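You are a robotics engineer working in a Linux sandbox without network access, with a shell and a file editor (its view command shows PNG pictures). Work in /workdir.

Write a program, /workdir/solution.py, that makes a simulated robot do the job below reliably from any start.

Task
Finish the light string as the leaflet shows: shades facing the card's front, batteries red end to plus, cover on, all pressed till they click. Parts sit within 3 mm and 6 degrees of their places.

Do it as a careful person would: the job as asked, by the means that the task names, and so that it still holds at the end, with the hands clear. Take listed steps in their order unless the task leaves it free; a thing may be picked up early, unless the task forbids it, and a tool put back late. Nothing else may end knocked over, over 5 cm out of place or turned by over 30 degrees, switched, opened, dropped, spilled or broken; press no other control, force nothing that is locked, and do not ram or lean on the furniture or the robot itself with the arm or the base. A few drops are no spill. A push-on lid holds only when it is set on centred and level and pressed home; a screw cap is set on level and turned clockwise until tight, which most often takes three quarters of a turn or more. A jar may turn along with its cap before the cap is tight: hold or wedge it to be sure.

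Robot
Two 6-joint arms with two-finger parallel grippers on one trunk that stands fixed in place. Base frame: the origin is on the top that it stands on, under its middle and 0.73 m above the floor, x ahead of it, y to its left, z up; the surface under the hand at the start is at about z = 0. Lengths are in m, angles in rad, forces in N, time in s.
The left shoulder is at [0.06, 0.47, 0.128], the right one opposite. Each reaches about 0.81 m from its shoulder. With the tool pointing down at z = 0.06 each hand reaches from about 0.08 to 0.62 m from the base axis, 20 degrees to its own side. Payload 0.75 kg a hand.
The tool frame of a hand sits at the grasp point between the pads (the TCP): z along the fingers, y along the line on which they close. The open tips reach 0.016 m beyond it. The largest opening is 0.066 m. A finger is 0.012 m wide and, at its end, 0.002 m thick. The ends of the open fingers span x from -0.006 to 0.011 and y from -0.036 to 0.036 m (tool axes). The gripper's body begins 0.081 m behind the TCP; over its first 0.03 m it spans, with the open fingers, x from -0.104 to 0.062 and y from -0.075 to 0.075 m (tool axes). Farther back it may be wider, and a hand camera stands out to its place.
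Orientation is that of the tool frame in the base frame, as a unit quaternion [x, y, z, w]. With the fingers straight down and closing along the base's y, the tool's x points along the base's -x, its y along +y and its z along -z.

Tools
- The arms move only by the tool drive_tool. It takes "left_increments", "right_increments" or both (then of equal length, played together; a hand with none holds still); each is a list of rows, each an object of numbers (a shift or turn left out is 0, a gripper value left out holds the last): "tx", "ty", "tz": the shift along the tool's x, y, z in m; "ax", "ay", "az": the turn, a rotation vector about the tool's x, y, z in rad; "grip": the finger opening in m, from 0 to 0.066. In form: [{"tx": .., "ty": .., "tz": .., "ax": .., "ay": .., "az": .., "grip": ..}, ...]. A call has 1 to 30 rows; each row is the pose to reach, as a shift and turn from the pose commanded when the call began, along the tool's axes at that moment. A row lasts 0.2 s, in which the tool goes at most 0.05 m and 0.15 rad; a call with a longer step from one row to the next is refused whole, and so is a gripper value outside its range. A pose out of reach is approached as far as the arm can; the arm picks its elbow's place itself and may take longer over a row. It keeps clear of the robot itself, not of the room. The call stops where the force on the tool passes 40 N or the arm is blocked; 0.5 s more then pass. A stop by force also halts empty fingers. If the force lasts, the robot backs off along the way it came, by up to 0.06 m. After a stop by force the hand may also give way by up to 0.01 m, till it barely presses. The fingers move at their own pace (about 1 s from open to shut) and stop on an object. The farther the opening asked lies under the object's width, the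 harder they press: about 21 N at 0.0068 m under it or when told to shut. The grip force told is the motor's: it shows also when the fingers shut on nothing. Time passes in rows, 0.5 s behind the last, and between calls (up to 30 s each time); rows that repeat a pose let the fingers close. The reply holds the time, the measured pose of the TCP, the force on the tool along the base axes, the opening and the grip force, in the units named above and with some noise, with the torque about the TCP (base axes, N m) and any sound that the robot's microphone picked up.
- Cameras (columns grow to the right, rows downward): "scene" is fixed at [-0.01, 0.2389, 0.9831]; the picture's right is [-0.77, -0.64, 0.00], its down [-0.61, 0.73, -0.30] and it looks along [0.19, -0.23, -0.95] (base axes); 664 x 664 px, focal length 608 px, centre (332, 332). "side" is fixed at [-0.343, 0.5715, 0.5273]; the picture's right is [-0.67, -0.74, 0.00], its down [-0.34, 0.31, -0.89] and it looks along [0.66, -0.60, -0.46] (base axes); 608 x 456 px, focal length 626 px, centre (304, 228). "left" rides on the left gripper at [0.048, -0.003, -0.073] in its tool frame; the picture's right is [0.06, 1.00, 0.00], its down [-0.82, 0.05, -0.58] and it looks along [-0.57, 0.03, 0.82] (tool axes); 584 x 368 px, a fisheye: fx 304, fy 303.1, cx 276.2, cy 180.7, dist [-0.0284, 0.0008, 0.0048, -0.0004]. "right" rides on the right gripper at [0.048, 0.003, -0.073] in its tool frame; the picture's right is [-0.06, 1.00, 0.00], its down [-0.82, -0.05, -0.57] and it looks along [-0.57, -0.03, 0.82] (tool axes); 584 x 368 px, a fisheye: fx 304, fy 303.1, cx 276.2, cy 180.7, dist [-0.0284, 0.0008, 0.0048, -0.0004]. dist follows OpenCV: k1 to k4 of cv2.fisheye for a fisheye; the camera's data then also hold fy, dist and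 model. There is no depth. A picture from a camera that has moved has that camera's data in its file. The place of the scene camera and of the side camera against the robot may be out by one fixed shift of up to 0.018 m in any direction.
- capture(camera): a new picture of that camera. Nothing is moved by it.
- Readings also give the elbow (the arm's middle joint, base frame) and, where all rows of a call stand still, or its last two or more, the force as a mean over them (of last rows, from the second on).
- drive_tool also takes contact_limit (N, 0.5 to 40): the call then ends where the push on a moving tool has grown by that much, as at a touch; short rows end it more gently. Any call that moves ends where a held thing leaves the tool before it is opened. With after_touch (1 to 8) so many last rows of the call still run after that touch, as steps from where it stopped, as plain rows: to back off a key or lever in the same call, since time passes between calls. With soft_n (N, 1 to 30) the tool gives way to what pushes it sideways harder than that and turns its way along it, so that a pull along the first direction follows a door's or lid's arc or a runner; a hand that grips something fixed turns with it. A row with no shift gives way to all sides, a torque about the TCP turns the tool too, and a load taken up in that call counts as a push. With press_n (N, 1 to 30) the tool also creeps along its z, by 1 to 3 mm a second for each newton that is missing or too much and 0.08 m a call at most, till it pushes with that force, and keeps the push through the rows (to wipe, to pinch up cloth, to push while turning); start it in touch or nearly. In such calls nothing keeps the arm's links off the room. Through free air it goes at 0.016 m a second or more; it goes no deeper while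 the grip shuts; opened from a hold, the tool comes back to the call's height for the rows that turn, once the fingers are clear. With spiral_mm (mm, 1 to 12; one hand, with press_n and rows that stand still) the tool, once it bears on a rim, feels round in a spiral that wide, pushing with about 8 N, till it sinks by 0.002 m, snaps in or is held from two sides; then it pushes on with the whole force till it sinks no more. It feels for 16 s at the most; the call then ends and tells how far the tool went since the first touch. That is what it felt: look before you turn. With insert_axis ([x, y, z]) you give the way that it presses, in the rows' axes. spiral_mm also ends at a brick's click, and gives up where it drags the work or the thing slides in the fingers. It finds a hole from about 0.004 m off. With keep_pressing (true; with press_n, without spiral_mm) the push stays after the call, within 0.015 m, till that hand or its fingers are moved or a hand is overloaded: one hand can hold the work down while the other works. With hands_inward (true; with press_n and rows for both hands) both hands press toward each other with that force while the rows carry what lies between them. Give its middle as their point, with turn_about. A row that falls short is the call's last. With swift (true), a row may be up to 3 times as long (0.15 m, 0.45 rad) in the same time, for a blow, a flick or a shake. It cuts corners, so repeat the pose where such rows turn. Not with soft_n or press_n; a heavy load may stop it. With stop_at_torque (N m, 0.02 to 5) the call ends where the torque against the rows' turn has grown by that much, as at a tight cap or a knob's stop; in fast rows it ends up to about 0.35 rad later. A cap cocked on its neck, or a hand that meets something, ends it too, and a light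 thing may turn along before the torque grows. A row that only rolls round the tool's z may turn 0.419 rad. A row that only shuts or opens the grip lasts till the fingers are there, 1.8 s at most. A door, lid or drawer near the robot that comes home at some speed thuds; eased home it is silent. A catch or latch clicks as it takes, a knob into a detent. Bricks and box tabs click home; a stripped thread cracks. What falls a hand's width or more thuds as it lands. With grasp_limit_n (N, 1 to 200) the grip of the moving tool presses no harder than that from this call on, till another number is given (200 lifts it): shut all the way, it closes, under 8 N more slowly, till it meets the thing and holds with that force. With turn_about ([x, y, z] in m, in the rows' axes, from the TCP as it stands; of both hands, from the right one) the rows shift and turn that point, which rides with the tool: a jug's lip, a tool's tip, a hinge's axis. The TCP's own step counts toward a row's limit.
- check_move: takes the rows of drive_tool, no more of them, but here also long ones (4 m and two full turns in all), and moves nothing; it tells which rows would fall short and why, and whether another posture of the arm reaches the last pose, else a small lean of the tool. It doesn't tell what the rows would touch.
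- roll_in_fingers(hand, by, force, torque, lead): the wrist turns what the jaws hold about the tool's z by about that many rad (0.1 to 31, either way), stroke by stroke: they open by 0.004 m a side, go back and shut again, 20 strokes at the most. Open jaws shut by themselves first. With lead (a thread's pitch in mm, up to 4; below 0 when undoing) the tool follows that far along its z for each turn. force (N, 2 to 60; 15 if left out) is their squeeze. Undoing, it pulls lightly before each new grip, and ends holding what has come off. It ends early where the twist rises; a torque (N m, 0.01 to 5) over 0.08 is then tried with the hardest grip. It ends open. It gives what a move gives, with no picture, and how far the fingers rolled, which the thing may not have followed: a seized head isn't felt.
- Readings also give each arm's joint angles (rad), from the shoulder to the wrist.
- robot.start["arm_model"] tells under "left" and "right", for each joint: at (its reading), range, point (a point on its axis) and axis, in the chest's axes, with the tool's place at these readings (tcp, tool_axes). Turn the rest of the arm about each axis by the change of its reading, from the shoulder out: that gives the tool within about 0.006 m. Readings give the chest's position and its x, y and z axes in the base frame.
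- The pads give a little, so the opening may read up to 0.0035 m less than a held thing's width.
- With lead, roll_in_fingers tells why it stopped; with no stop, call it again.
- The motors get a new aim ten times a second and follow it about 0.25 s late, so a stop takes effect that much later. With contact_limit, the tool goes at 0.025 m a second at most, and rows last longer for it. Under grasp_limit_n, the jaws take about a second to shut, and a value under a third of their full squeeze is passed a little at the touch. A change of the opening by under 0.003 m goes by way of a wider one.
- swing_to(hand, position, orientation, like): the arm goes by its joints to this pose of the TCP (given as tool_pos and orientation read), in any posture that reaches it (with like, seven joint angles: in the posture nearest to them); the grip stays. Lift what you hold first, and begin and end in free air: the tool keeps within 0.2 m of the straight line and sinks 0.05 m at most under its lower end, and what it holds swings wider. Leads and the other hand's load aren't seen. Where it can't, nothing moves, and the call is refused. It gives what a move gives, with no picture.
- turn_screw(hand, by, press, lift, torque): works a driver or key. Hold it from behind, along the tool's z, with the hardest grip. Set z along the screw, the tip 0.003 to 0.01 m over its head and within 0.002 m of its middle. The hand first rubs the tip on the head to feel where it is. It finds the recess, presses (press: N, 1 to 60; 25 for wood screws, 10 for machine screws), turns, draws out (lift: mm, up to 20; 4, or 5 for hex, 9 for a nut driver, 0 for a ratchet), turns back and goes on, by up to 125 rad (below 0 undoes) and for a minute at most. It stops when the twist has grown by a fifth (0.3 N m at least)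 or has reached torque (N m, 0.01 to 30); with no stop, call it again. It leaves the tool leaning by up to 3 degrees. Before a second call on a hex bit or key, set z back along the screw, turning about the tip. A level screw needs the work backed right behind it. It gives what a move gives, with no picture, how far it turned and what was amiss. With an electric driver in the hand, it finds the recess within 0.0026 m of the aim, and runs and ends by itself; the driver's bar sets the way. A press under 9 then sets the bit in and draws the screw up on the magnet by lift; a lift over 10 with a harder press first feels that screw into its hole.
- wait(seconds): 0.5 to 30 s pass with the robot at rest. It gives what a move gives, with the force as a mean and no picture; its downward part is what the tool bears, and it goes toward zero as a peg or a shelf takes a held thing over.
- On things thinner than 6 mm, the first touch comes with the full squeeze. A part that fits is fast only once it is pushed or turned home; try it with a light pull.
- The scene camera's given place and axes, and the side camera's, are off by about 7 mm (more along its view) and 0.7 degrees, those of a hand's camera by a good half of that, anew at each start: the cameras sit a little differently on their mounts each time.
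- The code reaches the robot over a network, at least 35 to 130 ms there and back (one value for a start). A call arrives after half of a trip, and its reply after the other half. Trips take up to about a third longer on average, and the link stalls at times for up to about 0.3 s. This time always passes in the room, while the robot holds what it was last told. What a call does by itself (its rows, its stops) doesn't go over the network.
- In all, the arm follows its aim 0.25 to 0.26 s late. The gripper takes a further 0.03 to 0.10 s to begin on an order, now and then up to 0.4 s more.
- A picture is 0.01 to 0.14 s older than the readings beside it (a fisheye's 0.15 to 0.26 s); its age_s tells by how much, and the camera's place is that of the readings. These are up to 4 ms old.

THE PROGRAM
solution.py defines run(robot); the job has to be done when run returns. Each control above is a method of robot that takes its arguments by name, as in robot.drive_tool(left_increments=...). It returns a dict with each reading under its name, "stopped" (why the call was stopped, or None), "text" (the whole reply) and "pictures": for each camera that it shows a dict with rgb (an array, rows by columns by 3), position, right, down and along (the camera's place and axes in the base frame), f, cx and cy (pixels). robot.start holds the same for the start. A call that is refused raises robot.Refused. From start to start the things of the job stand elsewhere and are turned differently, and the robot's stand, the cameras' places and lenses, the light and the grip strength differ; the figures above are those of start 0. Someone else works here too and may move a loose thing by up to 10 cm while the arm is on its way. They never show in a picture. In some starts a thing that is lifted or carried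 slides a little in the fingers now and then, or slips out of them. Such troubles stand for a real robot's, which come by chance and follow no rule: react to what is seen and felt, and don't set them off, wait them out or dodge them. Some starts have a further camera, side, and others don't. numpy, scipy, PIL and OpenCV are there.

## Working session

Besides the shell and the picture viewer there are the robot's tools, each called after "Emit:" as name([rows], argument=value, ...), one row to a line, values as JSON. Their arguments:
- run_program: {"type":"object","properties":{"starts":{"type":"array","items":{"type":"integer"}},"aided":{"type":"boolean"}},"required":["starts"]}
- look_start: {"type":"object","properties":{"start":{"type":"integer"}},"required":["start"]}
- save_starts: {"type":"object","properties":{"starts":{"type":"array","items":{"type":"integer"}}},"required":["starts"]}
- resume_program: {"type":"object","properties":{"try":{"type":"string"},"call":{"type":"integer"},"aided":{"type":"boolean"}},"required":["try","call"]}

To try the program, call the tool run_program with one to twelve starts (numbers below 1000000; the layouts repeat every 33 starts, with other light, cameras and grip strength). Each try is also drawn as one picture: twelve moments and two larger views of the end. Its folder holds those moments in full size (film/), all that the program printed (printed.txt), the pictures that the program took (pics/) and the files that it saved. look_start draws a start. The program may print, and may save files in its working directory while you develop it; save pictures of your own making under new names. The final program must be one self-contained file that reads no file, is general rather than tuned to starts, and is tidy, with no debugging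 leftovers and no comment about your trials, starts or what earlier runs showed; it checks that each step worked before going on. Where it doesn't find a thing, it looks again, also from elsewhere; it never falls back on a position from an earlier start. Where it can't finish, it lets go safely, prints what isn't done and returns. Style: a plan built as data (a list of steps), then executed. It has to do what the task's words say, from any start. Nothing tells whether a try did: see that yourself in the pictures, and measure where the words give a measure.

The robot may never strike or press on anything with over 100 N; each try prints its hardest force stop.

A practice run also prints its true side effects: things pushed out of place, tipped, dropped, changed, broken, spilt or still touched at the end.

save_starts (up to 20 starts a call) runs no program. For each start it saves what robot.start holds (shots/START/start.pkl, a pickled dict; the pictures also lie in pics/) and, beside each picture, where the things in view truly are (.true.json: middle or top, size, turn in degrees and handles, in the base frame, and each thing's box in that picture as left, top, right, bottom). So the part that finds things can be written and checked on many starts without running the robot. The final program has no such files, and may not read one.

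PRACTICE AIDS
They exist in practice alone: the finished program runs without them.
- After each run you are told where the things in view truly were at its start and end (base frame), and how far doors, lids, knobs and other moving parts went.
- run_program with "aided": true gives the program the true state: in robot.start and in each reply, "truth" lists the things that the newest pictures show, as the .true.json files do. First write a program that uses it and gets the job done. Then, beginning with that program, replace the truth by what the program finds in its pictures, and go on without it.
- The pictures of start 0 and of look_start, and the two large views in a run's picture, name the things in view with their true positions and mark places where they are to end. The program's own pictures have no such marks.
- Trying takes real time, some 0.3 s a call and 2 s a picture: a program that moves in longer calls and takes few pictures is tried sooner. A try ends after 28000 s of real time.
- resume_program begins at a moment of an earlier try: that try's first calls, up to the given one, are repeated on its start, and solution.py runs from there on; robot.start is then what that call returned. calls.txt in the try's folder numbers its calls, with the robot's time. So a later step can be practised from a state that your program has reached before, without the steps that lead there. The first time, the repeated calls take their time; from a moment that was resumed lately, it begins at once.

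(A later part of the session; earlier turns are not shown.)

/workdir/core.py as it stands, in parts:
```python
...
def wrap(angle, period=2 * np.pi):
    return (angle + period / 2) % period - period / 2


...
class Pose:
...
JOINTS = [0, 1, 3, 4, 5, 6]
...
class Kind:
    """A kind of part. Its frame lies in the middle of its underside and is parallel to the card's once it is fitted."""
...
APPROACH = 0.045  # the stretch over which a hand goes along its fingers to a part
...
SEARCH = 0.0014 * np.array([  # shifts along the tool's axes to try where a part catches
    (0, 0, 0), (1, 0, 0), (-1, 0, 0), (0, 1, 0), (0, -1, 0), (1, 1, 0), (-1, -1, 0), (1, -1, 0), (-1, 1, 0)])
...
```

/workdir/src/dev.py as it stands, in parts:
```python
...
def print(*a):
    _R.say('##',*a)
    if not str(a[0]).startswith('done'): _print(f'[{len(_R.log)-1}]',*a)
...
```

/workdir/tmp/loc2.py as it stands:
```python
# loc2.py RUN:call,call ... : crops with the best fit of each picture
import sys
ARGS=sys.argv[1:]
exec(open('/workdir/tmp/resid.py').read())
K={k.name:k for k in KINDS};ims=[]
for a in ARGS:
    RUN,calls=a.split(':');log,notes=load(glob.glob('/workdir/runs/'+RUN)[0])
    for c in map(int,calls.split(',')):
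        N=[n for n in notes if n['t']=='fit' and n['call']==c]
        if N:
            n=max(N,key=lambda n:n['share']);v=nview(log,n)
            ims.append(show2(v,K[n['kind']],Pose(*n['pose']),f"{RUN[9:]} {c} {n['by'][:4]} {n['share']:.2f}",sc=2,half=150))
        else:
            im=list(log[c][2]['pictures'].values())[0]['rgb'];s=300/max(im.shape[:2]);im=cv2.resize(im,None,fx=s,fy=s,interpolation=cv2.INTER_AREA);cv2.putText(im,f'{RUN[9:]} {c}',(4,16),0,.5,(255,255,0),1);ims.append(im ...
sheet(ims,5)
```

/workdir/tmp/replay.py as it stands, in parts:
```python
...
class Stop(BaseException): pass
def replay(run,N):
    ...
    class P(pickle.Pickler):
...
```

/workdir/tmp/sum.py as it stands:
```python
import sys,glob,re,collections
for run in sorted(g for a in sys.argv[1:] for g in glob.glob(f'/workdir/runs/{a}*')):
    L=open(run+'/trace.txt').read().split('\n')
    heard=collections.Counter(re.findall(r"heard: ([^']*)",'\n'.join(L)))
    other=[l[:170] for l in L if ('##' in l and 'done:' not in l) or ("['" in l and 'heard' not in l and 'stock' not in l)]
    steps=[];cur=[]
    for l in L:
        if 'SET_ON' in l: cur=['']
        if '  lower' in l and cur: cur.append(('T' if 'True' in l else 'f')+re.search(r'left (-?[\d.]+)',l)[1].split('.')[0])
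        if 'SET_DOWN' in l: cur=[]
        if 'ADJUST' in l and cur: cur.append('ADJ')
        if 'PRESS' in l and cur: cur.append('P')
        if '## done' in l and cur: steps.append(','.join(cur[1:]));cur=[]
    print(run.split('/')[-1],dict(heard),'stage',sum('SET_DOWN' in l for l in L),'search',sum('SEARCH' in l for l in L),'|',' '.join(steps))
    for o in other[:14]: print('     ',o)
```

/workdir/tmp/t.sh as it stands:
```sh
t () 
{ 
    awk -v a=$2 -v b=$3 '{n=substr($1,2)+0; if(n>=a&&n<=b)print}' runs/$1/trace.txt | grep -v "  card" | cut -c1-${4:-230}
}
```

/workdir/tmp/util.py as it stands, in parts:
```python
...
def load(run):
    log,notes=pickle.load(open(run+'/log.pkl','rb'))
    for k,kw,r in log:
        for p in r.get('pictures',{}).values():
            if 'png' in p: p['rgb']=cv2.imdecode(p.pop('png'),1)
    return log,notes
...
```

Emit:
run_program(starts=[0,1,4,14,16,31,39,505], aided=true)

```text
start 0: the program ran to its end; ended at 813 s after 557 calls; force stops 0; side effects: none; picture: runs/024_start0/film.png
truly, at the start (base frame, m): pumpkin shade middle [0.231, 0.269, 0.02], turned 175.0 degrees; ghost shade middle [0.17, -0.234, 0.022], turned -85.0 degrees; cauldron shade middle [0.157, 0.301, 0.017], turned -120.0 degrees; pumpkin shade middle [0.412, -0.254, 0.02], turned -137.0 degrees; ghost shade middle [0.374, 0.323, 0.022], turned 52.0 degrees; cauldron shade middle [0.312, 0.223, 0.017], turned -76.0 degrees; battery middle [0.287, -0.287, 0.011], turned -90.0 degrees; battery middle [0.327, -0.287, 0.011], turned -90.0 degrees; battery cover middle [0.151, -0.359, 0.011], turned -103.0 degrees; light string card middle [0.275, -0.01, 0.024], turned -90.0 degrees; leaflet middle [0.528, 0.077, 0.133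], turned -86.0 degrees; ball of twine middle [0.274, 0.428, 0.036], turned -111.0 degrees
truly, at the end (base frame, m): pumpkin shade middle [0.253, 0.15, 0.036], turned -90.0 degrees; ghost shade middle [0.253, -0.034, 0.038], turned -96.0 degrees; cauldron shade middle [0.157, 0.301, 0.017], turned -120.0 degrees; pumpkin shade middle [0.297, 0.012, 0.036], turned -90.0 degrees; ghost shade middle [0.297, 0.104, 0.038], turned -90.0 degrees; cauldron shade middle [0.316, 0.219, 0.017], turned -74.0 degrees; battery middle [0.287, -0.287, 0.011], turned -90.0 degrees; battery middle [0.327, -0.287, 0.011], turned -90.0 degrees; battery cover middle [0.151, -0.359, 0.011], turned -103.0 degrees; ball of twine middle [0.274, 0.428, 0.036], turned -111.0 degrees; leaflet middle [0.528, 0.077, 0.133], turned -86.0 degrees
[48] fit a pumpkin on bulb 1: FORCED drop at [291. 250.  96.]
[209] fit a ghost on bulb 2: FORCED drop at [350. 179.  99.]
[314] fit a ghost on bulb 5: FORCED drop at [269. -25.  71.]
[317] make the hands free: the right hand was stopped: stopped in row 3 (right hand): the held thing left the tool; the commanded pose is now the measured one
[388] fit a ghost on bulb 5: no loose ghost is to be seen
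[459] fit a ghost on bulb 5: no loose ghost is to be seen
[555] fit a ghost on bulb 5: the right hand has no clear way to [ 0.3 -0.5  0.2]
[557] take the hands away: the right hand has no clear way to [ 0.3 -0.5  0.2]
[557] NOT DONE: fit a ghost on bulb 5
[557] NOT DONE: fit a cauldron on bulb 3
[557] NOT DONE: fit a cauldron on bulb 6
[557] NOT DONE: fit the rear battery
[557] NOT DONE: fit the front battery
[557] NOT DONE: fit the cover
calls 558 pics 99 cpu 111

start 1: the program ran to its end; ended at 1102 s after 830 calls; force stops 0; side effects: none; picture: runs/024_start1/film.png
truly, at the start (base frame, m): pumpkin shade middle [0.146, 0.265, 0.02], turned -43.0 degrees; ghost shade middle [0.21, -0.197, 0.022], turned -134.0 degrees; cauldron shade middle [0.177, 0.36, 0.017], turned -145.0 degrees; pumpkin shade middle [0.307, -0.327, 0.02], turned -57.0 degrees; ghost shade middle [0.319, 0.349, 0.022], turned 9.0 degrees; cauldron shade middle [0.413, 0.227, 0.017], turned 30.0 degrees; battery middle [0.287, -0.237, 0.011], turned -90.0 degrees; battery middle [0.327, -0.237, 0.011], turned -90.0 degrees; battery cover middle [0.177, -0.312, 0.011], turned -90.0 degrees; light string card middle [0.275, 0.04, 0.024], turned -90.0 degrees; leaflet middle [0.541, -0.091, 0.133], turned -97.0 degrees; ball of twine middle [0.248, 0.487, 0.036], turned -96.0 degrees
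truly, at the end (base frame, m): pumpkin shade middle [0.252, 0.201, 0.036], turned -90.0 degrees; ghost shade middle [0.252, 0.017, 0.038], turned -90.0 degrees; cauldron shade middle [0.252, 0.109, 0.033], turned -130.0 degrees; pumpkin shade middle [0.296, 0.063, 0.036], turned -89.0 degrees; ghost shade middle [0.296, 0.155, 0.038], turned -90.0 degrees; cauldron shade middle [0.296, -0.029, 0.033], turned -81.0 degrees; battery middle [0.289, -0.097, 0.022], turned -90.0 degrees; battery middle [0.259, -0.097, 0.022], turned -92.0 degrees; battery cover middle [0.274, -0.097, 0.034], turned -90.0 degrees; ball of twine middle [0.248, 0.487, 0.036], turned -96.0 degrees; leaflet middle [0.541, -0.091, 0.133], turned -97.0 degrees
[38] fit a pumpkin on bulb 1: FORCED drop at [150. 261.  80.]
[363] fit a ghost on bulb 5: FORCED drop at [264.   8.  73.]
[504] fit a cauldron on bulb 6: FORCED drop at [419. 220.  59.]
[734] fit the front battery: FORCED drop at [ 262. -108.   52.]
calls 831 pics 84 cpu 120

start 4: the program ran to its end; ended at 1162 s after 845 calls; force stops 0; side effects: none; picture: runs/024_start4/film.png
truly, at the start (base frame, m): pumpkin shade middle [0.131, 0.246, 0.02], turned 102.0 degrees; ghost shade middle [0.164, -0.095, 0.022], turned -54.0 degrees; cauldron shade middle [0.167, 0.359, 0.017], turned -86.0 degrees; pumpkin shade middle [0.406, -0.252, 0.02], turned -149.0 degrees; ghost shade middle [0.297, 0.364, 0.022], turned -29.0 degrees; cauldron shade middle [0.259, 0.297, 0.017], turned -124.0 degrees; battery middle [0.287, -0.237, 0.011], turned -90.0 degrees; battery middle [0.327, -0.247, 0.011], turned -81.0 degrees; battery cover middle [0.118, -0.323, 0.011], turned -95.0 degrees; light string card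 middle [0.275, 0.04, 0.024], turned -90.0 degrees; leaflet middle [0.526, 0.113, 0.133], turned -88.0 degrees; ball of twine middle [0.236, 0.464, 0.036], turned -104.0 degrees
truly, at the end (base frame, m): pumpkin shade middle [0.253, 0.2, 0.036], turned -90.0 degrees; ghost shade middle [0.253, 0.016, 0.038], turned -90.0 degrees; cauldron shade middle [0.253, 0.108, 0.033], turned -57.0 degrees; pumpkin shade middle [0.297, 0.063, 0.036], turned -90.0 degrees; ghost shade middle [0.297, 0.155, 0.038], turned -90.0 degrees; cauldron shade middle [0.297, -0.029, 0.033], turned -130.0 degrees; battery middle [0.291, -0.097, 0.021], turned -90.0 degrees; battery middle [0.26, -0.098, 0.022], turned -90.0 degrees; battery cover middle [0.275, -0.098, 0.034], turned 90.0 degrees; ball of twine middle [0.236, 0.464, 0.036], turned -104.0 degrees; leaflet middle [0.526, 0.113, 0.133], turned -88.0 degrees
[96] fit a pumpkin on bulb 4: FORCED drop at [145. -19.  98.]
[414] fit a cauldron on bulb 3: the left hand was stopped: out of reach
[451] fit a cauldron on bulb 3: FORCED drop at [258. 109.  69.]
[523] fit a cauldron on bulb 6: FORCED drop at [301. -26.  71.]
[726] fit the cover: FORCED drop at [ 104. -184.   51.]
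calls 846 pics 93 cpu 148

start 14: the program ran to its end; ended at 663 s after 473 calls; force stops 2, the hardest at 47 N; side effects: ball was pushed out of place; picture: runs/024_start14/film.png
truly, at the start (base frame, m): pumpkin shade middle [0.104, 0.152, 0.02], turned -50.0 degrees; ghost shade middle [0.192, -0.246, 0.022], turned -148.0 degrees; cauldron shade middle [0.204, 0.349, 0.017], turned -104.0 degrees; pumpkin shade middle [0.371, -0.403, 0.02], turned 23.0 degrees; ghost shade middle [0.365, 0.25, 0.022], turned 172.0 degrees; cauldron shade middle [0.23, 0.256, 0.017], turned -106.0 degrees; battery middle [0.287, -0.287, 0.011], turned -90.0 degrees; battery middle [0.327, -0.287, 0.011], turned -90.0 degrees; battery cover middle [0.233, -0.408, 0.011], turned -59.0 degrees; light string card middle [0.275, -0.01, 0.024], turned -90.0 degrees; leaflet middle [0.539, -0.102, 0.133], turned -84.0 degrees; ball of twine middle [0.207, 0.444, 0.036], turned -95.0 degrees
truly, at the end (base frame, m): pumpkin shade middle [0.253, 0.15, 0.036], turned -90.0 degrees; ghost shade middle [0.228, -0.069, 0.028], turned -160.0 degrees; cauldron shade middle [0.204, 0.349, 0.017], turned -104.0 degrees; pumpkin shade middle [0.297, 0.012, 0.036], turned -90.0 degrees; ghost shade middle [0.297, 0.104, 0.038], turned -90.0 degrees; cauldron shade middle [0.23, 0.256, 0.017], turned -106.0 degrees; battery middle [0.287, -0.287, 0.011], turned -90.0 degrees; battery middle [0.327, -0.287, 0.011], turned -90.0 degrees; battery cover middle [0.233, -0.408, 0.011], turned -59.0 degrees; ball of twine middle [0.199, 0.414, 0.036], turned -155.0 degrees; leaflet middle [0.539, -0.102, 0.133], turned -84.0 degrees
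[37] fit a pumpkin on bulb 1: FORCED drop at [144. 162.  97.]
[132] fit a pumpkin on bulb 4: FORCED drop at [ 382. -396.   79.]
[276] fit a ghost on bulb 5: FORCED drop at [ 266. -100.   99.]
[348] fit a ghost on bulb 5: no loose ghost is to be seen
[393] fit a ghost on bulb 5: row 1 steps farther than a row can; nothing moved
[468] fit a ghost on bulb 5: no loose ghost is to be seen
[472] NOT DONE: fit a ghost on bulb 5
[472] NOT DONE: fit a cauldron on bulb 3
[472] NOT DONE: fit a cauldron on bulb 6
[472] NOT DONE: fit the rear battery
[472] NOT DONE: fit the front battery
[472] NOT DONE: fit the cover
calls 473 pics 80 cpu 94

start 16: the program ran to its end; ended at 960 s after 631 calls; force stops 0; side effects: ball was pushed out of place; picture: runs/024_start16/film.png
truly, at the start (base frame, m): pumpkin shade middle [0.115, 0.281, 0.02], turned -105.0 degrees; ghost shade middle [0.174, -0.202, 0.022], turned -79.0 degrees; cauldron shade middle [0.223, 0.364, 0.017], turned -98.0 degrees; pumpkin shade middle [0.419, -0.332, 0.02], turned -111.0 degrees; ghost shade middle [0.306, 0.354, 0.022], turned -98.0 degrees; cauldron shade middle [0.213, 0.288, 0.017], turned 76.0 degrees; battery middle [0.287, -0.237, 0.011], turned -90.0 degrees; battery middle [0.327, -0.237, 0.011], turned -90.0 degrees; battery cover middle [0.17, -0.353, 0.011], turned -51.0 degrees; light string card middle [0.275, 0.04, 0.024], turned -90.0 degrees; ball of twine middle [0.257, 0.488, 0.036], turned -81.0 degrees; leaflet middle [0.603, 0.024, 0.133], turned -86.0 degrees
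truly, at the end (base frame, m): pumpkin shade middle [0.253, 0.2, 0.036], turned -89.0 degrees; ghost shade middle [0.253, 0.016, 0.038], turned -86.0 degrees; cauldron shade middle [0.223, 0.364, 0.017], turned -98.0 degrees; pumpkin shade middle [0.297, 0.062, 0.036], turned -90.0 degrees; ghost shade middle [0.297, 0.154, 0.038], turned -88.0 degrees; cauldron shade middle [0.213, 0.288, 0.017], turned 76.0 degrees; battery middle [0.287, -0.237, 0.011], turned -90.0 degrees; battery middle [0.327, -0.237, 0.011], turned -90.0 degrees; battery cover middle [0.17, -0.353, 0.011], turned -51.0 degrees; ball of twine middle [0.276, 0.409, 0.036], turned 164.0 degrees
[41] fit a pumpkin on bulb 1: FORCED drop at [263. 204.  71.]
[153] fit a pumpkin on bulb 4: FORCED drop at [161. -23.  97.]
[422] fit a ghost on bulb 5: FORCED drop at [262.  22.  79.]
[490] fit a ghost on bulb 5: no loose ghost is to be seen
[557] fit a ghost on bulb 5: no loose ghost is to be seen
[627] fit a ghost on bulb 5: no loose ghost is to be seen
[631] NOT DONE: fit a ghost on bulb 5
[631] NOT DONE: fit a cauldron on bulb 3
[631] NOT DONE: fit a cauldron on bulb 6
[631] NOT DONE: fit the rear battery
[631] NOT DONE: fit the front battery
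[631] NOT DONE: fit the cover
calls 632 pics 102 cpu 173

start 31: the program ran to its end; ended at 1064 s after 526 calls; force stops 0; side effects: string pumpkin1 on the floor; picture: runs/024_start31/film.png
truly, at the start (base frame, m): pumpkin shade middle [0.067, 0.222, 0.02], turned -47.0 degrees; ghost shade middle [0.092, -0.122, 0.022], turned 38.0 degrees; cauldron shade middle [0.072, 0.309, 0.017], turned -156.0 degrees; pumpkin shade middle [0.147, -0.363, 0.02], turned -106.0 degrees; ghost shade middle [0.205, 0.339, 0.022], turned -76.0 degrees; cauldron shade middle [0.344, 0.29, 0.017], turned -66.0 degrees; battery middle [0.237, -0.237, 0.011], turned -90.0 degrees; battery middle [0.28, -0.241, 0.011], turned -90.0 degrees; battery cover middle [0.098, -0.213, 0.011], turned -96.0 degrees; ball of twine middle [0.237, 0.476, 0.036], turned -71.0 degrees; leaflet middle [0.511, 0.114, 0.133], turned -96.0 degrees
truly, at the end (base frame, m): pumpkin shade middle [-1.05, -0.216, -0.713], turned 43.0 degrees; ghost shade middle [0.092, -0.122, 0.022], turned 38.0 degrees; cauldron shade middle [0.072, 0.309, 0.017], turned -156.0 degrees; pumpkin shade middle [0.147, -0.363, 0.02], turned -106.0 degrees; ghost shade middle [0.205, 0.339, 0.022], turned -76.0 degrees; cauldron shade middle [0.344, 0.29, 0.017], turned -66.0 degrees; battery middle [0.237, -0.237, 0.011], turned -90.0 degrees; battery middle [0.28, -0.241, 0.011], turned -90.0 degrees; battery cover middle [0.098, -0.213, 0.011], turned -96.0 degrees; ball of twine middle [0.238, 0.474, 0.036], turned -72.0 degrees; leaflet middle [0.511, 0.114, 0.133], turned -96.0 degrees
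[40] fit a pumpkin on bulb 1: FORCED drop at [140. 249.  98.]
[151] fit a pumpkin on bulb 1: the left hand has no clear way to [0.3 0.5 0.2]
[404] fit a pumpkin on bulb 1: the right hand was stopped: out of reach
[407] make the hands free: the right hand was stopped: out of reach
[410] make the hands free: the right hand was stopped: out of reach
[413] make the hands free: the right hand was stopped: out of reach
[416] make the hands free: the right hand was stopped: out of reach
[511] fit a pumpkin on bulb 1: the right hand was stopped: out of reach
[514] make the hands free: the right hand was stopped: out of reach
[517] make the hands free: the right hand was stopped: out of reach
[520] make the hands free: the right hand was stopped: out of reach
[523] make the hands free: the right hand was stopped: out of reach
[526] NOT DONE: fit a pumpkin on bulb 1
[526] NOT DONE: fit a pumpkin on bulb 4
[526] NOT DONE: fit a ghost on bulb 2
[526] NOT DONE: fit a ghost on bulb 5
[526] NOT DONE: fit a cauldron on bulb 3
[526] NOT DONE: fit a cauldron on bulb 6
[526] NOT DONE: fit the rear battery
[526] NOT DONE: fit the front battery
[526] NOT DONE: fit the cover
calls 527 pics 118 cpu 211

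start 39: the program ran to its end; ended at 405 s after 255 calls; force stops 0; side effects: none; picture: runs/024_start39/film.png
truly, at the start (base frame, m): pumpkin shade middle [0.083, 0.264, 0.02], turned -118.0 degrees; ghost shade middle [0.144, -0.247, 0.022], turned -105.0 degrees; cauldron shade middle [0.15, 0.317, 0.017], turned -91.0 degrees; pumpkin shade middle [0.389, -0.387, 0.02], turned -117.0 degrees; ghost shade middle [0.229, 0.338, 0.022], turned -44.0 degrees; cauldron shade middle [0.285, 0.255, 0.017], turned -92.0 degrees; battery middle [0.237, -0.287, 0.011], turned -90.0 degrees; battery middle [0.277, -0.289, 0.011], turned -90.0 degrees; battery cover middle [0.045, -0.289, 0.011], turned -51.0 degrees; light string card middle [0.225, -0.01, 0.024], turned -90.0 degrees; leaflet middle [0.464, 0.069, 0.133], turned -87.0 degrees; ball of twine middle [0.225, 0.421, 0.036], turned -91.0 degrees
truly, at the end (base frame, m): pumpkin shade middle [0.203, 0.15, 0.036], turned -90.0 degrees; ghost shade middle [0.144, -0.247, 0.022], turned -105.0 degrees; cauldron shade middle [0.15, 0.317, 0.017], turned -91.0 degrees; pumpkin shade middle [0.247, 0.012, 0.036], turned -90.0 degrees; ghost shade middle [0.248, 0.276, 0.016], turned -36.0 degrees; cauldron shade middle [0.285, 0.255, 0.017], turned -92.0 degrees; battery middle [0.237, -0.287, 0.011], turned -90.0 degrees; battery middle [0.277, -0.289, 0.011], turned -90.0 degrees; battery cover middle [0.045, -0.289, 0.011], turned -51.0 degrees; ball of twine middle [0.225, 0.421, 0.036], turned -91.0 degrees; leaflet middle [0.464, 0.069, 0.133], turned -87.0 degrees
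[36] fit a pumpkin on bulb 1: FORCED drop at [ 76. 254.  63.]
[131] fit a pumpkin on bulb 4: FORCED drop at [ 381. -397.   59.]
[217] fit a ghost on bulb 2: FORCED drop at [235. 266. 100.]
[231] fit a ghost on bulb 2: the ghost cannot be gripped where it is
[242] fit a ghost on bulb 2: the ghost cannot be gripped where it is
[253] fit a ghost on bulb 2: the ghost cannot be gripped where it is
[255] NOT DONE: fit a ghost on bulb 2
[255] NOT DONE: fit a ghost on bulb 5
[255] NOT DONE: fit a cauldron on bulb 3
[255] NOT DONE: fit a cauldron on bulb 6
[255] NOT DONE: fit the rear battery
[255] NOT DONE: fit the front battery
[255] NOT DONE: fit the cover
calls 256 pics 36 cpu 95

start 505: the program ran to its end; ended at 983 s after 671 calls; force stops 0; side effects: string pumpkin1 on the floor; picture: runs/024_start505/film.png
truly, at the start (base frame, m): pumpkin shade middle [0.105, 0.201, 0.02], turned -35.0 degrees; ghost shade middle [0.217, -0.259, 0.022], turned -27.0 degrees; cauldron shade middle [0.177, 0.223, 0.017], turned -117.0 degrees; pumpkin shade middle [0.234, -0.399, 0.02], turned -102.0 degrees; ghost shade middle [0.325, 0.233, 0.022], turned -48.0 degrees; cauldron shade middle [0.414, 0.19, 0.017], turned -61.0 degrees; battery middle [0.287, -0.287, 0.011], turned -90.0 degrees; battery middle [0.327, -0.287, 0.011], turned -90.0 degrees; battery cover middle [0.133, -0.266, 0.011], turned -60.0 degrees; light string card middle [0.275, -0.01, 0.024], turned -90.0 degrees; leaflet middle [0.478, -0.091, 0.133], turned -99.0 degrees; ball of twine middle [0.233, 0.445, 0.036], turned -99.0 degrees
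truly, at the end (base frame, m): pumpkin shade middle [-0.284, 1.236, -0.71], turned -85.0 degrees; ghost shade middle [0.217, -0.259, 0.022], turned -27.0 degrees; cauldron shade middle [0.177, 0.223, 0.017], turned -117.0 degrees; pumpkin shade middle [0.254, 0.15, 0.036], turned -90.0 degrees; ghost shade middle [0.325, 0.233, 0.022], turned -48.0 degrees; cauldron shade middle [0.414, 0.19, 0.017], turned -61.0 degrees; battery middle [0.287, -0.287, 0.011], turned -90.0 degrees; battery middle [0.327, -0.287, 0.011], turned -90.0 degrees; battery cover middle [0.133, -0.266, 0.011], turned -60.0 degrees; ball of twine middle [0.233, 0.445, 0.036], turned -99.0 degrees; leaflet middle [0.478, -0.091, 0.133], turned -99.0 degrees
[39] fit a pumpkin on bulb 1: FORCED drop at [175. 185.  97.]
[448] fit a pumpkin on bulb 4: no loose pumpkin is to be seen
[521] fit a pumpkin on bulb 4: no loose pumpkin is to be seen
[594] fit a pumpkin on bulb 4: no loose pumpkin is to be seen
[667] fit a pumpkin on bulb 4: no loose pumpkin is to be seen
[671] NOT DONE: fit a pumpkin on bulb 4
[671] NOT DONE: fit a ghost on bulb 2
[671] NOT DONE: fit a ghost on bulb 5
[671] NOT DONE: fit a cauldron on bulb 3
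[671] NOT DONE: fit a cauldron on bulb 6
[671] NOT DONE: fit the rear battery
[671] NOT DONE: fit the front battery
[671] NOT DONE: fit the cover
calls 672 pics 158 cpu 123
```

```bash
cd /workdir
cat > tmp/poses.py <<'E'
import sys
A=sys.argv[1:]
exec(open('/workdir/tmp/util.py').read())
log,_=load(glob.glob('/workdir/runs/'+A[0])[0]);arm=A[1]
for i in range(int(A[2]),int(A[3])+1):
    k,kw,r=log[i]
    if k=='drive_tool' and arm+'_increments' in kw:
        R=Rotation.from_quat(r[arm+'_orientation']).as_matrix();P=Pose(R,np.array(r[arm+'_tool_pos']))
        print(i,len(kw[arm+'_increments']),(P.p*1000).round(),'yaw %.0f lean %.0f'%(np.degrees(wrap(P.yaw)),180-np.degrees(P.tilt)),np.array(r[arm+'_joint angles'])[JOINTS],np.array(r[arm+'_force']),(r['stopped'] or '')[:90],[x[:150] for x in r['text'].split('\n') if 'reach' in x])
    elif k=='check_move' and arm+'_increments' in kw and 'short' in r['text'] and len(A)>4: print(i,r['text'][:170])
E
python3 tmp/poses.py 024_start14 left 276 396 | cut -c1-260; python3 tmp/poses.py 024_start0 right 520 557 1| cut -c1-260
```

```text
277 3 [317. 459. 198.] yaw 4 lean 3 [ 0.01 -0.35  2.03  0.04  1.43  0.08] [-3.1  0.1 -2.7]  []
294 7 [220. 451. 102.] yaw -11 lean 2 [ 0.1  -0.63  2.56  0.01  1.18 -0.1 ] [2.9 0.5 0.8]  []
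297 7 [204. 334. 100.] yaw -41 lean 2 [ 0.75 -0.46  2.46  0.01  1.12  0.02] [-0.6  1.9 -0.4]  []
300 7 [215. 166.  99.] yaw -56 lean 2 [1.1  0.02 2.   0.01 1.1  0.11] [-1.3  3.7 -1.8]  []
303 12 [313. 460. 197.] yaw 4 lean 3 [ 0.01 -0.36  2.04  0.04  1.44  0.07] [-3.8 -0.7 -2.5]  []
318 26 [217. 468.  66.] yaw -138 lean 25 [-0.24 -0.22  2.46  0.2   1.29 -2.73] [ 2.  -0.3  5.1]  []
319 6 [218. 466.  61.] yaw -151 lean 24 [-0.18 -0.2   2.46  0.17  1.28 -2.9 ] [ 2.6 -0.2 -1.4] stopped in row 5 (left hand): the force on the tool passed its limit at 44 N (the readings ["left hand out of reach, approached as far as the arm can: row 4 (row 4: 
321 26 [309. 293. 137.] yaw -106 lean 1 [ 0.62 -0.12  2.02 -0.01  1.25 -1.23] [-2.   0.8  0. ]  []
322 19 [ 79. 325.  98.] yaw -85 lean 2 [ 1.42 -0.68  2.6   0.02  1.2  -0.07] [ 1.9 -3.9  1.2]  []
325 7 [ 80. 176.  99.] yaw -86 lean 2 [ 1.49 -0.12  2.16  0.01  1.08 -0.01] [-0.2  3.8 -0.5]  []
328 15 [311. 454. 202.] yaw 3 lean 3 [ 0.04 -0.38  2.05  0.03  1.43  0.1 ] [-3.7  0.8 -2.2]  []
341 6 [355. 444.  95.] yaw 4 lean 1 [ 0.08 -0.11  2.16  0.01  1.08  0.14] [ 0.7 -0.1  1.2]  []
344 7 [364. 322.  97.] yaw -26 lean 2 [ 0.44  0.01  2.01  0.02  1.1  -0.01] [-3.2  2.  -1.1]  []
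347 7 [376. 157.  94.] yaw -41 lean 1 [0.78 0.34 1.56 0.01 1.22 0.05] [-4.   3.5 -0.8]  []
349 3 [377. 157.  94.] yaw -41 lean 1 [0.78 0.34 1.56 0.01 1.22 0.05] [ 1.4 -0.3  0.1]  []
352 12 [313. 462. 203.] yaw 4 lean 3 [ 0.02 -0.38  2.04  0.02  1.43  0.08] [ 0.2 -0.1 -2.7]  []
366 7 [219. 449. 102.] yaw -11 lean 3 [ 0.11 -0.64  2.56  0.02  1.17 -0.09] [ 3.  -0.4  0.3]  []
369 7 [201. 335.  97.] yaw -41 lean 2 [ 0.75 -0.47  2.47  0.01  1.11  0.03] [-1.8  1.7 -1.4]  []
372 7 [219. 167.  95.] yaw -56 lean 1 [1.07 0.03 1.99 0.02 1.1  0.09] [-2.3  3.6 -0.5]  []
375 12 [313. 456. 203.] yaw 3 lean 3 [ 0.03 -0.38  2.04  0.03  1.44  0.08] [-3.  -0.9 -2.3]  []
390 26 [217. 470.  64.] yaw -141 lean 25 [-0.24 -0.21  2.46  0.19  1.29 -2.8 ] [ 5.3 -0.1  4.5]  []
391 5 [216. 469.  63.] yaw -145 lean 25 [-0.21 -0.21  2.46  0.18  1.29 -2.84] [13.4 -0.1 12.7]  ["left hand out of reach, approached as far as the arm can: row 1 (row 1: the arm would meet the robot's body; short by 0.007 m and 0.052 rad)"]
393 26 [290. 292. 124.] yaw -110 lean 4 [ 0.64 -0.12  2.06  0.04  1.26 -1.3 ] [-0.1  1.5 -0.6]  []
394 3 [290. 292. 124.] yaw -110 lean 4 [ 0.63 -0.12  2.06  0.04  1.26 -1.3 ] [ 1.3 -1.6 -0.3]  []
522 7 [ 317. -480.  198.] yaw -4 lean 1 [-0.05 -0.33  2.01  0.01  1.46  0.03] [-3.5 -0.9 -1.5]  []
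535 17 [  87. -198.  103.] yaw 86 lean 1 [ 1.47 -0.2   2.22  0.    1.1  -0.02] [ 0.4 -3.3  0. ]  []
538 8 [  91. -284.  116.] yaw 71 lean 24 [ 1.35 -0.18  2.23  0.05  1.52  0.11] [0.3 0.4 0.2]  []
541 26 [ 311. -308.  139.] yaw 122 lean 0 [ 0.57 -0.15  2.04  0.01  1.25 -1.57] [ 2.6  1.5 -0.4]  []
542 25 [ 191. -486.   49.] yaw 162 lean 32 [-0.18 -0.11  2.48  0.04  1.33 -3.02] [0.6 0.3 1.9]  []
545 26 [  55. -249.  111.] yaw -107 lean 1 [ 1.6  -0.38  2.36 -0.01  1.16 -2.81] [0.3 3.4 0.1]  []
546 4 [ -10. -274.   96.] yaw -94 lean 1 [ 1.92 -0.38  2.41 -0.    1.13 -2.72] [-1.   1.   1.9]  []
548 right hand would fall short: row 17, 18 (row 17: the arm would meet the robot's body; short by 0.004 m and 0.017 rad; no clear posture reaches the last pose from here)
549 right hand would fall short: row 16, 17 (row 16: the arm would meet the robot's body; short by 0.004 m and 0.017 rad; no clear posture reaches the last pose from here)
550 right hand would fall short: row 18, 19 (row 18: the arm would meet the robot's body; short by 0.006 m and 0.0 rad; no clear posture reaches the last pose from here)
552 26 [-113. -226.  138.] yaw 141 lean 2 [ 2.2  -0.13  2.03 -0.02  1.26 -0.26] [ 3.4 -2.6 -0.7]  []
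553 26 [ -94. -304.  119.] yaw 3 lean 1 [ 2.31 -0.38  2.33  0.01  1.18  2.25] [-2.3  2.9  0. ]  []
554 4 [ -81. -356.  101.] yaw 11 lean 0 [ 2.47 -0.51  2.49 -0.01  1.16  2.28] [-2.   3.4  1.1]  []
557 3 [ -81. -356.  101.] yaw 11 lean 0 [ 2.47 -0.51  2.49 -0.01  1.16  2.28] [ 0.9 -0.5 -0.2]  []
```

```bash
cd /workdir; . tmp/t.sh; t 024_start31 40 152 150 | grep -v stock | head -20; python3 tmp/poses.py 024_start31 left 135 152 1| cut -c1-260;  t 024_start31 385 405 150 | grep -v stock | head -20; python3 tmp/poses.py 024_start31 right 385 410 1| cut -c1-330; python3 tmp/poses.py 024_start4 left 405 420 1| cut -c1-330;
```

```text
[40]     ['heard: thud']
[40] ## fit a pumpkin on bulb 1: FORCED drop at [140. 249.  98.]
[40] RECOVER
[42] SEARCH pumpkin
[45] STUDY left pumpkin [250.   97.4   0. ] yaw 0.0
[48]    locate False pumpkin share 0.00 moved [0. 0. 0. 0.] at [250.   97.4   0. ] yaw 0.0
[51]    locate False pumpkin share 0.00 moved [0. 0. 0. 0.] at [250.   97.4   0. ] yaw 0.0
[51] GIVE_UP pumpkin [250.   97.4   0. ] yaw 0.0
[51] SEARCH pumpkin
[54] STUDY left pumpkin [250.   97.4   0. ] yaw 0.0
[57]    locate False pumpkin share 0.00 moved [0. 0. 0. 0.] at [250.   97.4   0. ] yaw 0.0
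[60]    locate False pumpkin share 0.00 moved [0. 0. 0. 0.] at [250.   97.4   0. ] yaw 0.0
[60] GIVE_UP pumpkin [250.   97.4   0. ] yaw 0.0
[60] SEARCH pumpkin
[63] SEARCH pumpkin
[64] STUDY left pumpkin [-150.   363.4    0. ] yaw 0.0
[68]    locate False pumpkin share 0.00 moved [0. 0. 0. 0.] at [-150.   363.4    0. ] yaw 0.0
[72]    locate False pumpkin share 0.00 moved [0. 0. 0. 0.] at [-150.   363.4    0. ] yaw 0.0
[72] GIVE_UP pumpkin [-150.   363.4    0. ] yaw 0.0
[72] SEARCH pumpkin
135 26 [-249.  402.   99.] yaw 37 lean 2 [ 2.9  -0.05  2.08  0.04  1.1  -2.75] [ 3.3  1.1 -1.1]  []
136 3 [-279.  419.  103.] yaw 31 lean 2 [ 2.98  0.02  1.98  0.02  1.11 -2.77] [ 4.3 -0.2 -1.3]  []
138 left hand would fall short: row 17, 18, 19, 20 (row 17: the arm would meet the robot's body; short by 0.006 m and 0.105 rad; no clear posture reaches the last pose from h
139 left hand would fall short: row 12, 13 (row 12: the arm would meet the robot's body; short by 0.013 m and 0.0 rad; no clear posture reaches the last pose from here; it do
140 left hand would fall short: row 12, 13 (row 12: the arm would meet the robot's body; short by 0.007 m and 0.0 rad; no clear posture reaches the last pose from here; it do
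141 left hand would fall short: row 9, 10, 11, 12 (row 9: the arm would meet the robot's body; short by 0.007 m and 0.14 rad; no clear posture reaches the last pose from here
142 left hand would fall short: row 13, 14 (row 13: the arm would meet the robot's body; short by 0.014 m and 0.0 rad; no clear posture reaches the last pose from here; it do
143 left hand would fall short: row 14, 15 (row 14: the arm would meet the robot's body; short by 0.007 m and 0.0 rad; no clear posture reaches the last pose from here; it do
144 left hand would fall short: row 18 (row 18: the arm would meet the robot's body; short by 0.008 m and 0.0 rad; no clear posture reaches the last pose from here; it does w
145 left hand would fall short: row 11 (row 11: the arm would meet the robot's body; short by 0.005 m and 0.0 rad; no clear posture reaches the last pose from here; it does w
146 left hand would fall short: row 12 (row 12: the arm would meet the robot's body; short by 0.011 m and 0.0 rad; no clear posture reaches the last pose from here; it does w
148 20 [-186.  434.  102.] yaw 151 lean 1 [ 2.98 -0.27  2.29  0.02  1.11 -0.68] [-4.9 -0.2  0.2]  []
150 left hand would fall short: row 1, 2, 3, 4, 5, 6, 7, 8, 9, 10, 11, 12, 13, 14, 15, 16 (row 1: the arm would meet the robot's body; short by 0.024 m and 0.087 rad; another
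151 left hand would fall short: row 1, 2, 3, 4, 5, 6, 7, 8, 9, 10, 11, 12, 13, 14, 15, 16 (row 1: the arm would meet the robot's body; short by 0.022 m and 0.105 rad; another
152 3 [-186.  434.  102.] yaw 151 lean 1 [ 2.98 -0.27  2.29  0.02  1.11 -0.68] [-0.1 -1.2 -0.2]  []
[387]    locate True pumpkin share 0.85 moved [-0.   1.5 -2.2 -1.1] at [ 155.6 -328.8   -1.1] yaw -0.0
[387]    face shown 0.49 turn -13.5 yaw -13.5
[392]    locate True pumpkin share 0.83 moved [-0.  -0.4 -0.3  0.5] at [ 155.2 -329.1   -0.5] yaw -13.5
[393] PICK pumpkin [ 155.2 -329.1   -0.5] yaw -13.5 right [ 155.2 -329.1   -0.5] yaw -13.5 [ 30. -35.   0.   0.]
[397]    locate True pumpkin share 0.90 moved [ 0.  -0.1  0.8 -0.6] at [ 155.1 -328.3   -1.1] yaw -13.5
[404]     ["right hand out of reach, approached as far as the arm can: row 1 (row 1: the arm would meet the robot's body; short by 0.003 m and 0.0 rad
[404] ## fit a pumpkin on bulb 1: the right hand was stopped: out of reach
[404] RECOVER
385 26 [ 291. -280.  140.] yaw -64 lean 2 [ 0.71 -0.16  2.05 -0.03  1.24  1.84] [ 2.9  2.1 -0.1]  []
386 18 [ 110. -274.   79.] yaw -59 lean 19 [ 1.54 -0.22  2.38 -0.24  1.24  2.69] [0.5 0.8 1.8]  []
389 26 [ 265. -150.  130.] yaw 24 lean 2 [0.98 0.1  1.78 0.04 1.24 0.56] [-1.3 -1.5 -1.2]  []
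390 26 [ 264. -152.  139.] yaw -170 lean 3 [ 1.02  0.12  1.72 -0.05  1.33 -2.28] [3.5 4.8 0.2]  []
391 12 [ 268. -370.  102.] yaw -179 lean 3 [ 0.5  -0.33  2.35 -0.06  1.11 -2.63] [3.4 1.8 0.1]  []
395 26 [ 316. -317.  139.] yaw 44 lean 3 [ 0.57 -0.16  2.05 -0.04  1.24 -0.18] [-1.9 -2.1 -1.5]  []
396 15 [ 184. -361.   57.] yaw 18 lean 34 [ 0.6  -0.01  2.34  0.1   1.4   0.25] [-3.4 -0.9  0.8]  []
398 3 [ 186. -360.   53.] yaw 18 lean 34 [ 0.6  -0.    2.34  0.1   1.38  0.25] [ 0.8 -0.1  2.1]  []
399 3 [ 181. -362.   52.] yaw 18 lean 34 [ 0.6  -0.    2.36  0.11  1.38  0.25] [ 0.  -0.5  1.5]  []
400 4 [ 159. -368.   34.] yaw 18 lean 35 [ 0.62 -0.01  2.45  0.13  1.29  0.25] [ 3.6  1.  -2.1]  []
401 3 [ 159. -368.   34.] yaw 18 lean 35 [ 0.62 -0.01  2.45  0.13  1.29  0.25] [ 3.6  0.9 -1.4]  []
402 3 [ 158. -368.   34.] yaw 18 lean 35 [ 0.62 -0.01  2.45  0.13  1.29  0.25] [ 2.7  0.8 -1.9]  []
403 3 [ 158. -368.   34.] yaw 18 lean 35 [ 0.62 -0.01  2.45  0.13  1.29  0.25] [ 3.2  1.1 -1.2]  []
404 3 [ 158. -368.   34.] yaw 18 lean 35 [ 0.63 -0.01  2.45  0.13  1.29  0.25] [ 2.2 -0.7 -1.7]  ["right hand out of reach, approached as far as the arm can: row 1 (row 1: the arm would meet the robot's body; short by 0.003 m and 0.0 rad)"]
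406 3 [ 158. -368.   34.] yaw 18 lean 35 [ 0.63 -0.01  2.45  0.13  1.29  0.25] [ 1.8  1.5 -0.5]  []
407 7 [ 158. -368.   34.] yaw 18 lean 35 [ 0.63 -0.01  2.45  0.13  1.29  0.25] [1.1 0.5 0.5]  ["right hand out of reach, approached as far as the arm can: row 1 (row 1: the arm would meet the robot's body; short by 0.015 m and 0.017 rad)"]
409 3 [ 158. -368.   34.] yaw 18 lean 35 [ 0.63 -0.01  2.45  0.13  1.29  0.25] [ 0.6  1.2 -1. ]  []
410 7 [ 158. -368.   34.] yaw 18 lean 35 [ 0.63 -0.01  2.45  0.13  1.29  0.25] [ 1.   1.2 -0.7]  ["right hand out of reach, approached as far as the arm can: row 1 (row 1: the arm would meet the robot's body; short by 0.014 m and 0.017 rad)"]
405 left hand would fall short: row 18, 19, 20, 21, 22 (row 18: the arm would meet the robot's body; short by 0.026 m and 0.0 rad; no clear posture reaches the last pose from
406 left hand would fall short: row 6, 7, 8, 9, 10 (row 6: the arm would meet the robot's body; short by 0.048 m and 0.0 rad; no clear posture reaches the last pose from here
407 left hand would fall short: row 19, 20, 21, 22, 23, 24 (row 19: the arm would meet the robot's body; short by 0.004 m and 0.0 rad; no clear posture reaches the last pose 
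408 left hand would fall short: row 15, 16, 17, 18, 19, 20 (row 15: the arm would meet the robot's body; short by 0.004 m and 0.0 rad; no clear posture reaches the last pose 
411 11 [175. 360.  68.] yaw -19 lean 3 [ 0.74 -0.49  2.6   0.02  1.08  0.4 ] [-0.3 -0.7  2.6]  []
413 3 [172. 363.  63.] yaw -19 lean 2 [ 0.74 -0.5   2.62  0.01  1.06  0.4 ] [ 2.5 -2.  -0.4]  []
414 5 [172. 363.  38.] yaw -19 lean 2 [ 0.75 -0.43  2.68  0.02  0.93  0.4 ] [ 1.9 -0.5  3.1]  ["left hand out of reach, approached as far as the arm can: row 3 (row 3: the arm would meet the robot's body; short by 0.007 m and 0.0 rad)"]
415 3 [172. 363.  38.] yaw -19 lean 2 [ 0.74 -0.43  2.68  0.02  0.93  0.4 ] [ 1.  -1.2  3.9]  []
416 6 [171. 365.  91.] yaw -19 lean 3 [ 0.74 -0.56  2.56  0.02  1.2   0.4 ] [-0.6 -0.4 -3.1]  []
418 left hand would fall short: row 6, 7, 8, 9, 10 (row 6: the arm would meet the robot's body; short by 0.027 m and 0.0 rad; no clear posture reaches the last pose from here
419 left hand would fall short: row 16, 17, 18, 19, 20 (row 16: the arm would meet the robot's body; short by 0.029 m and 0.0 rad; no clear posture reaches the last pose from
420 left hand would fall short: row 12, 13, 14, 15, 16 (row 12: the arm would meet the robot's body; short by 0.028 m and 0.0 rad; no clear posture reaches the last pose from
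```

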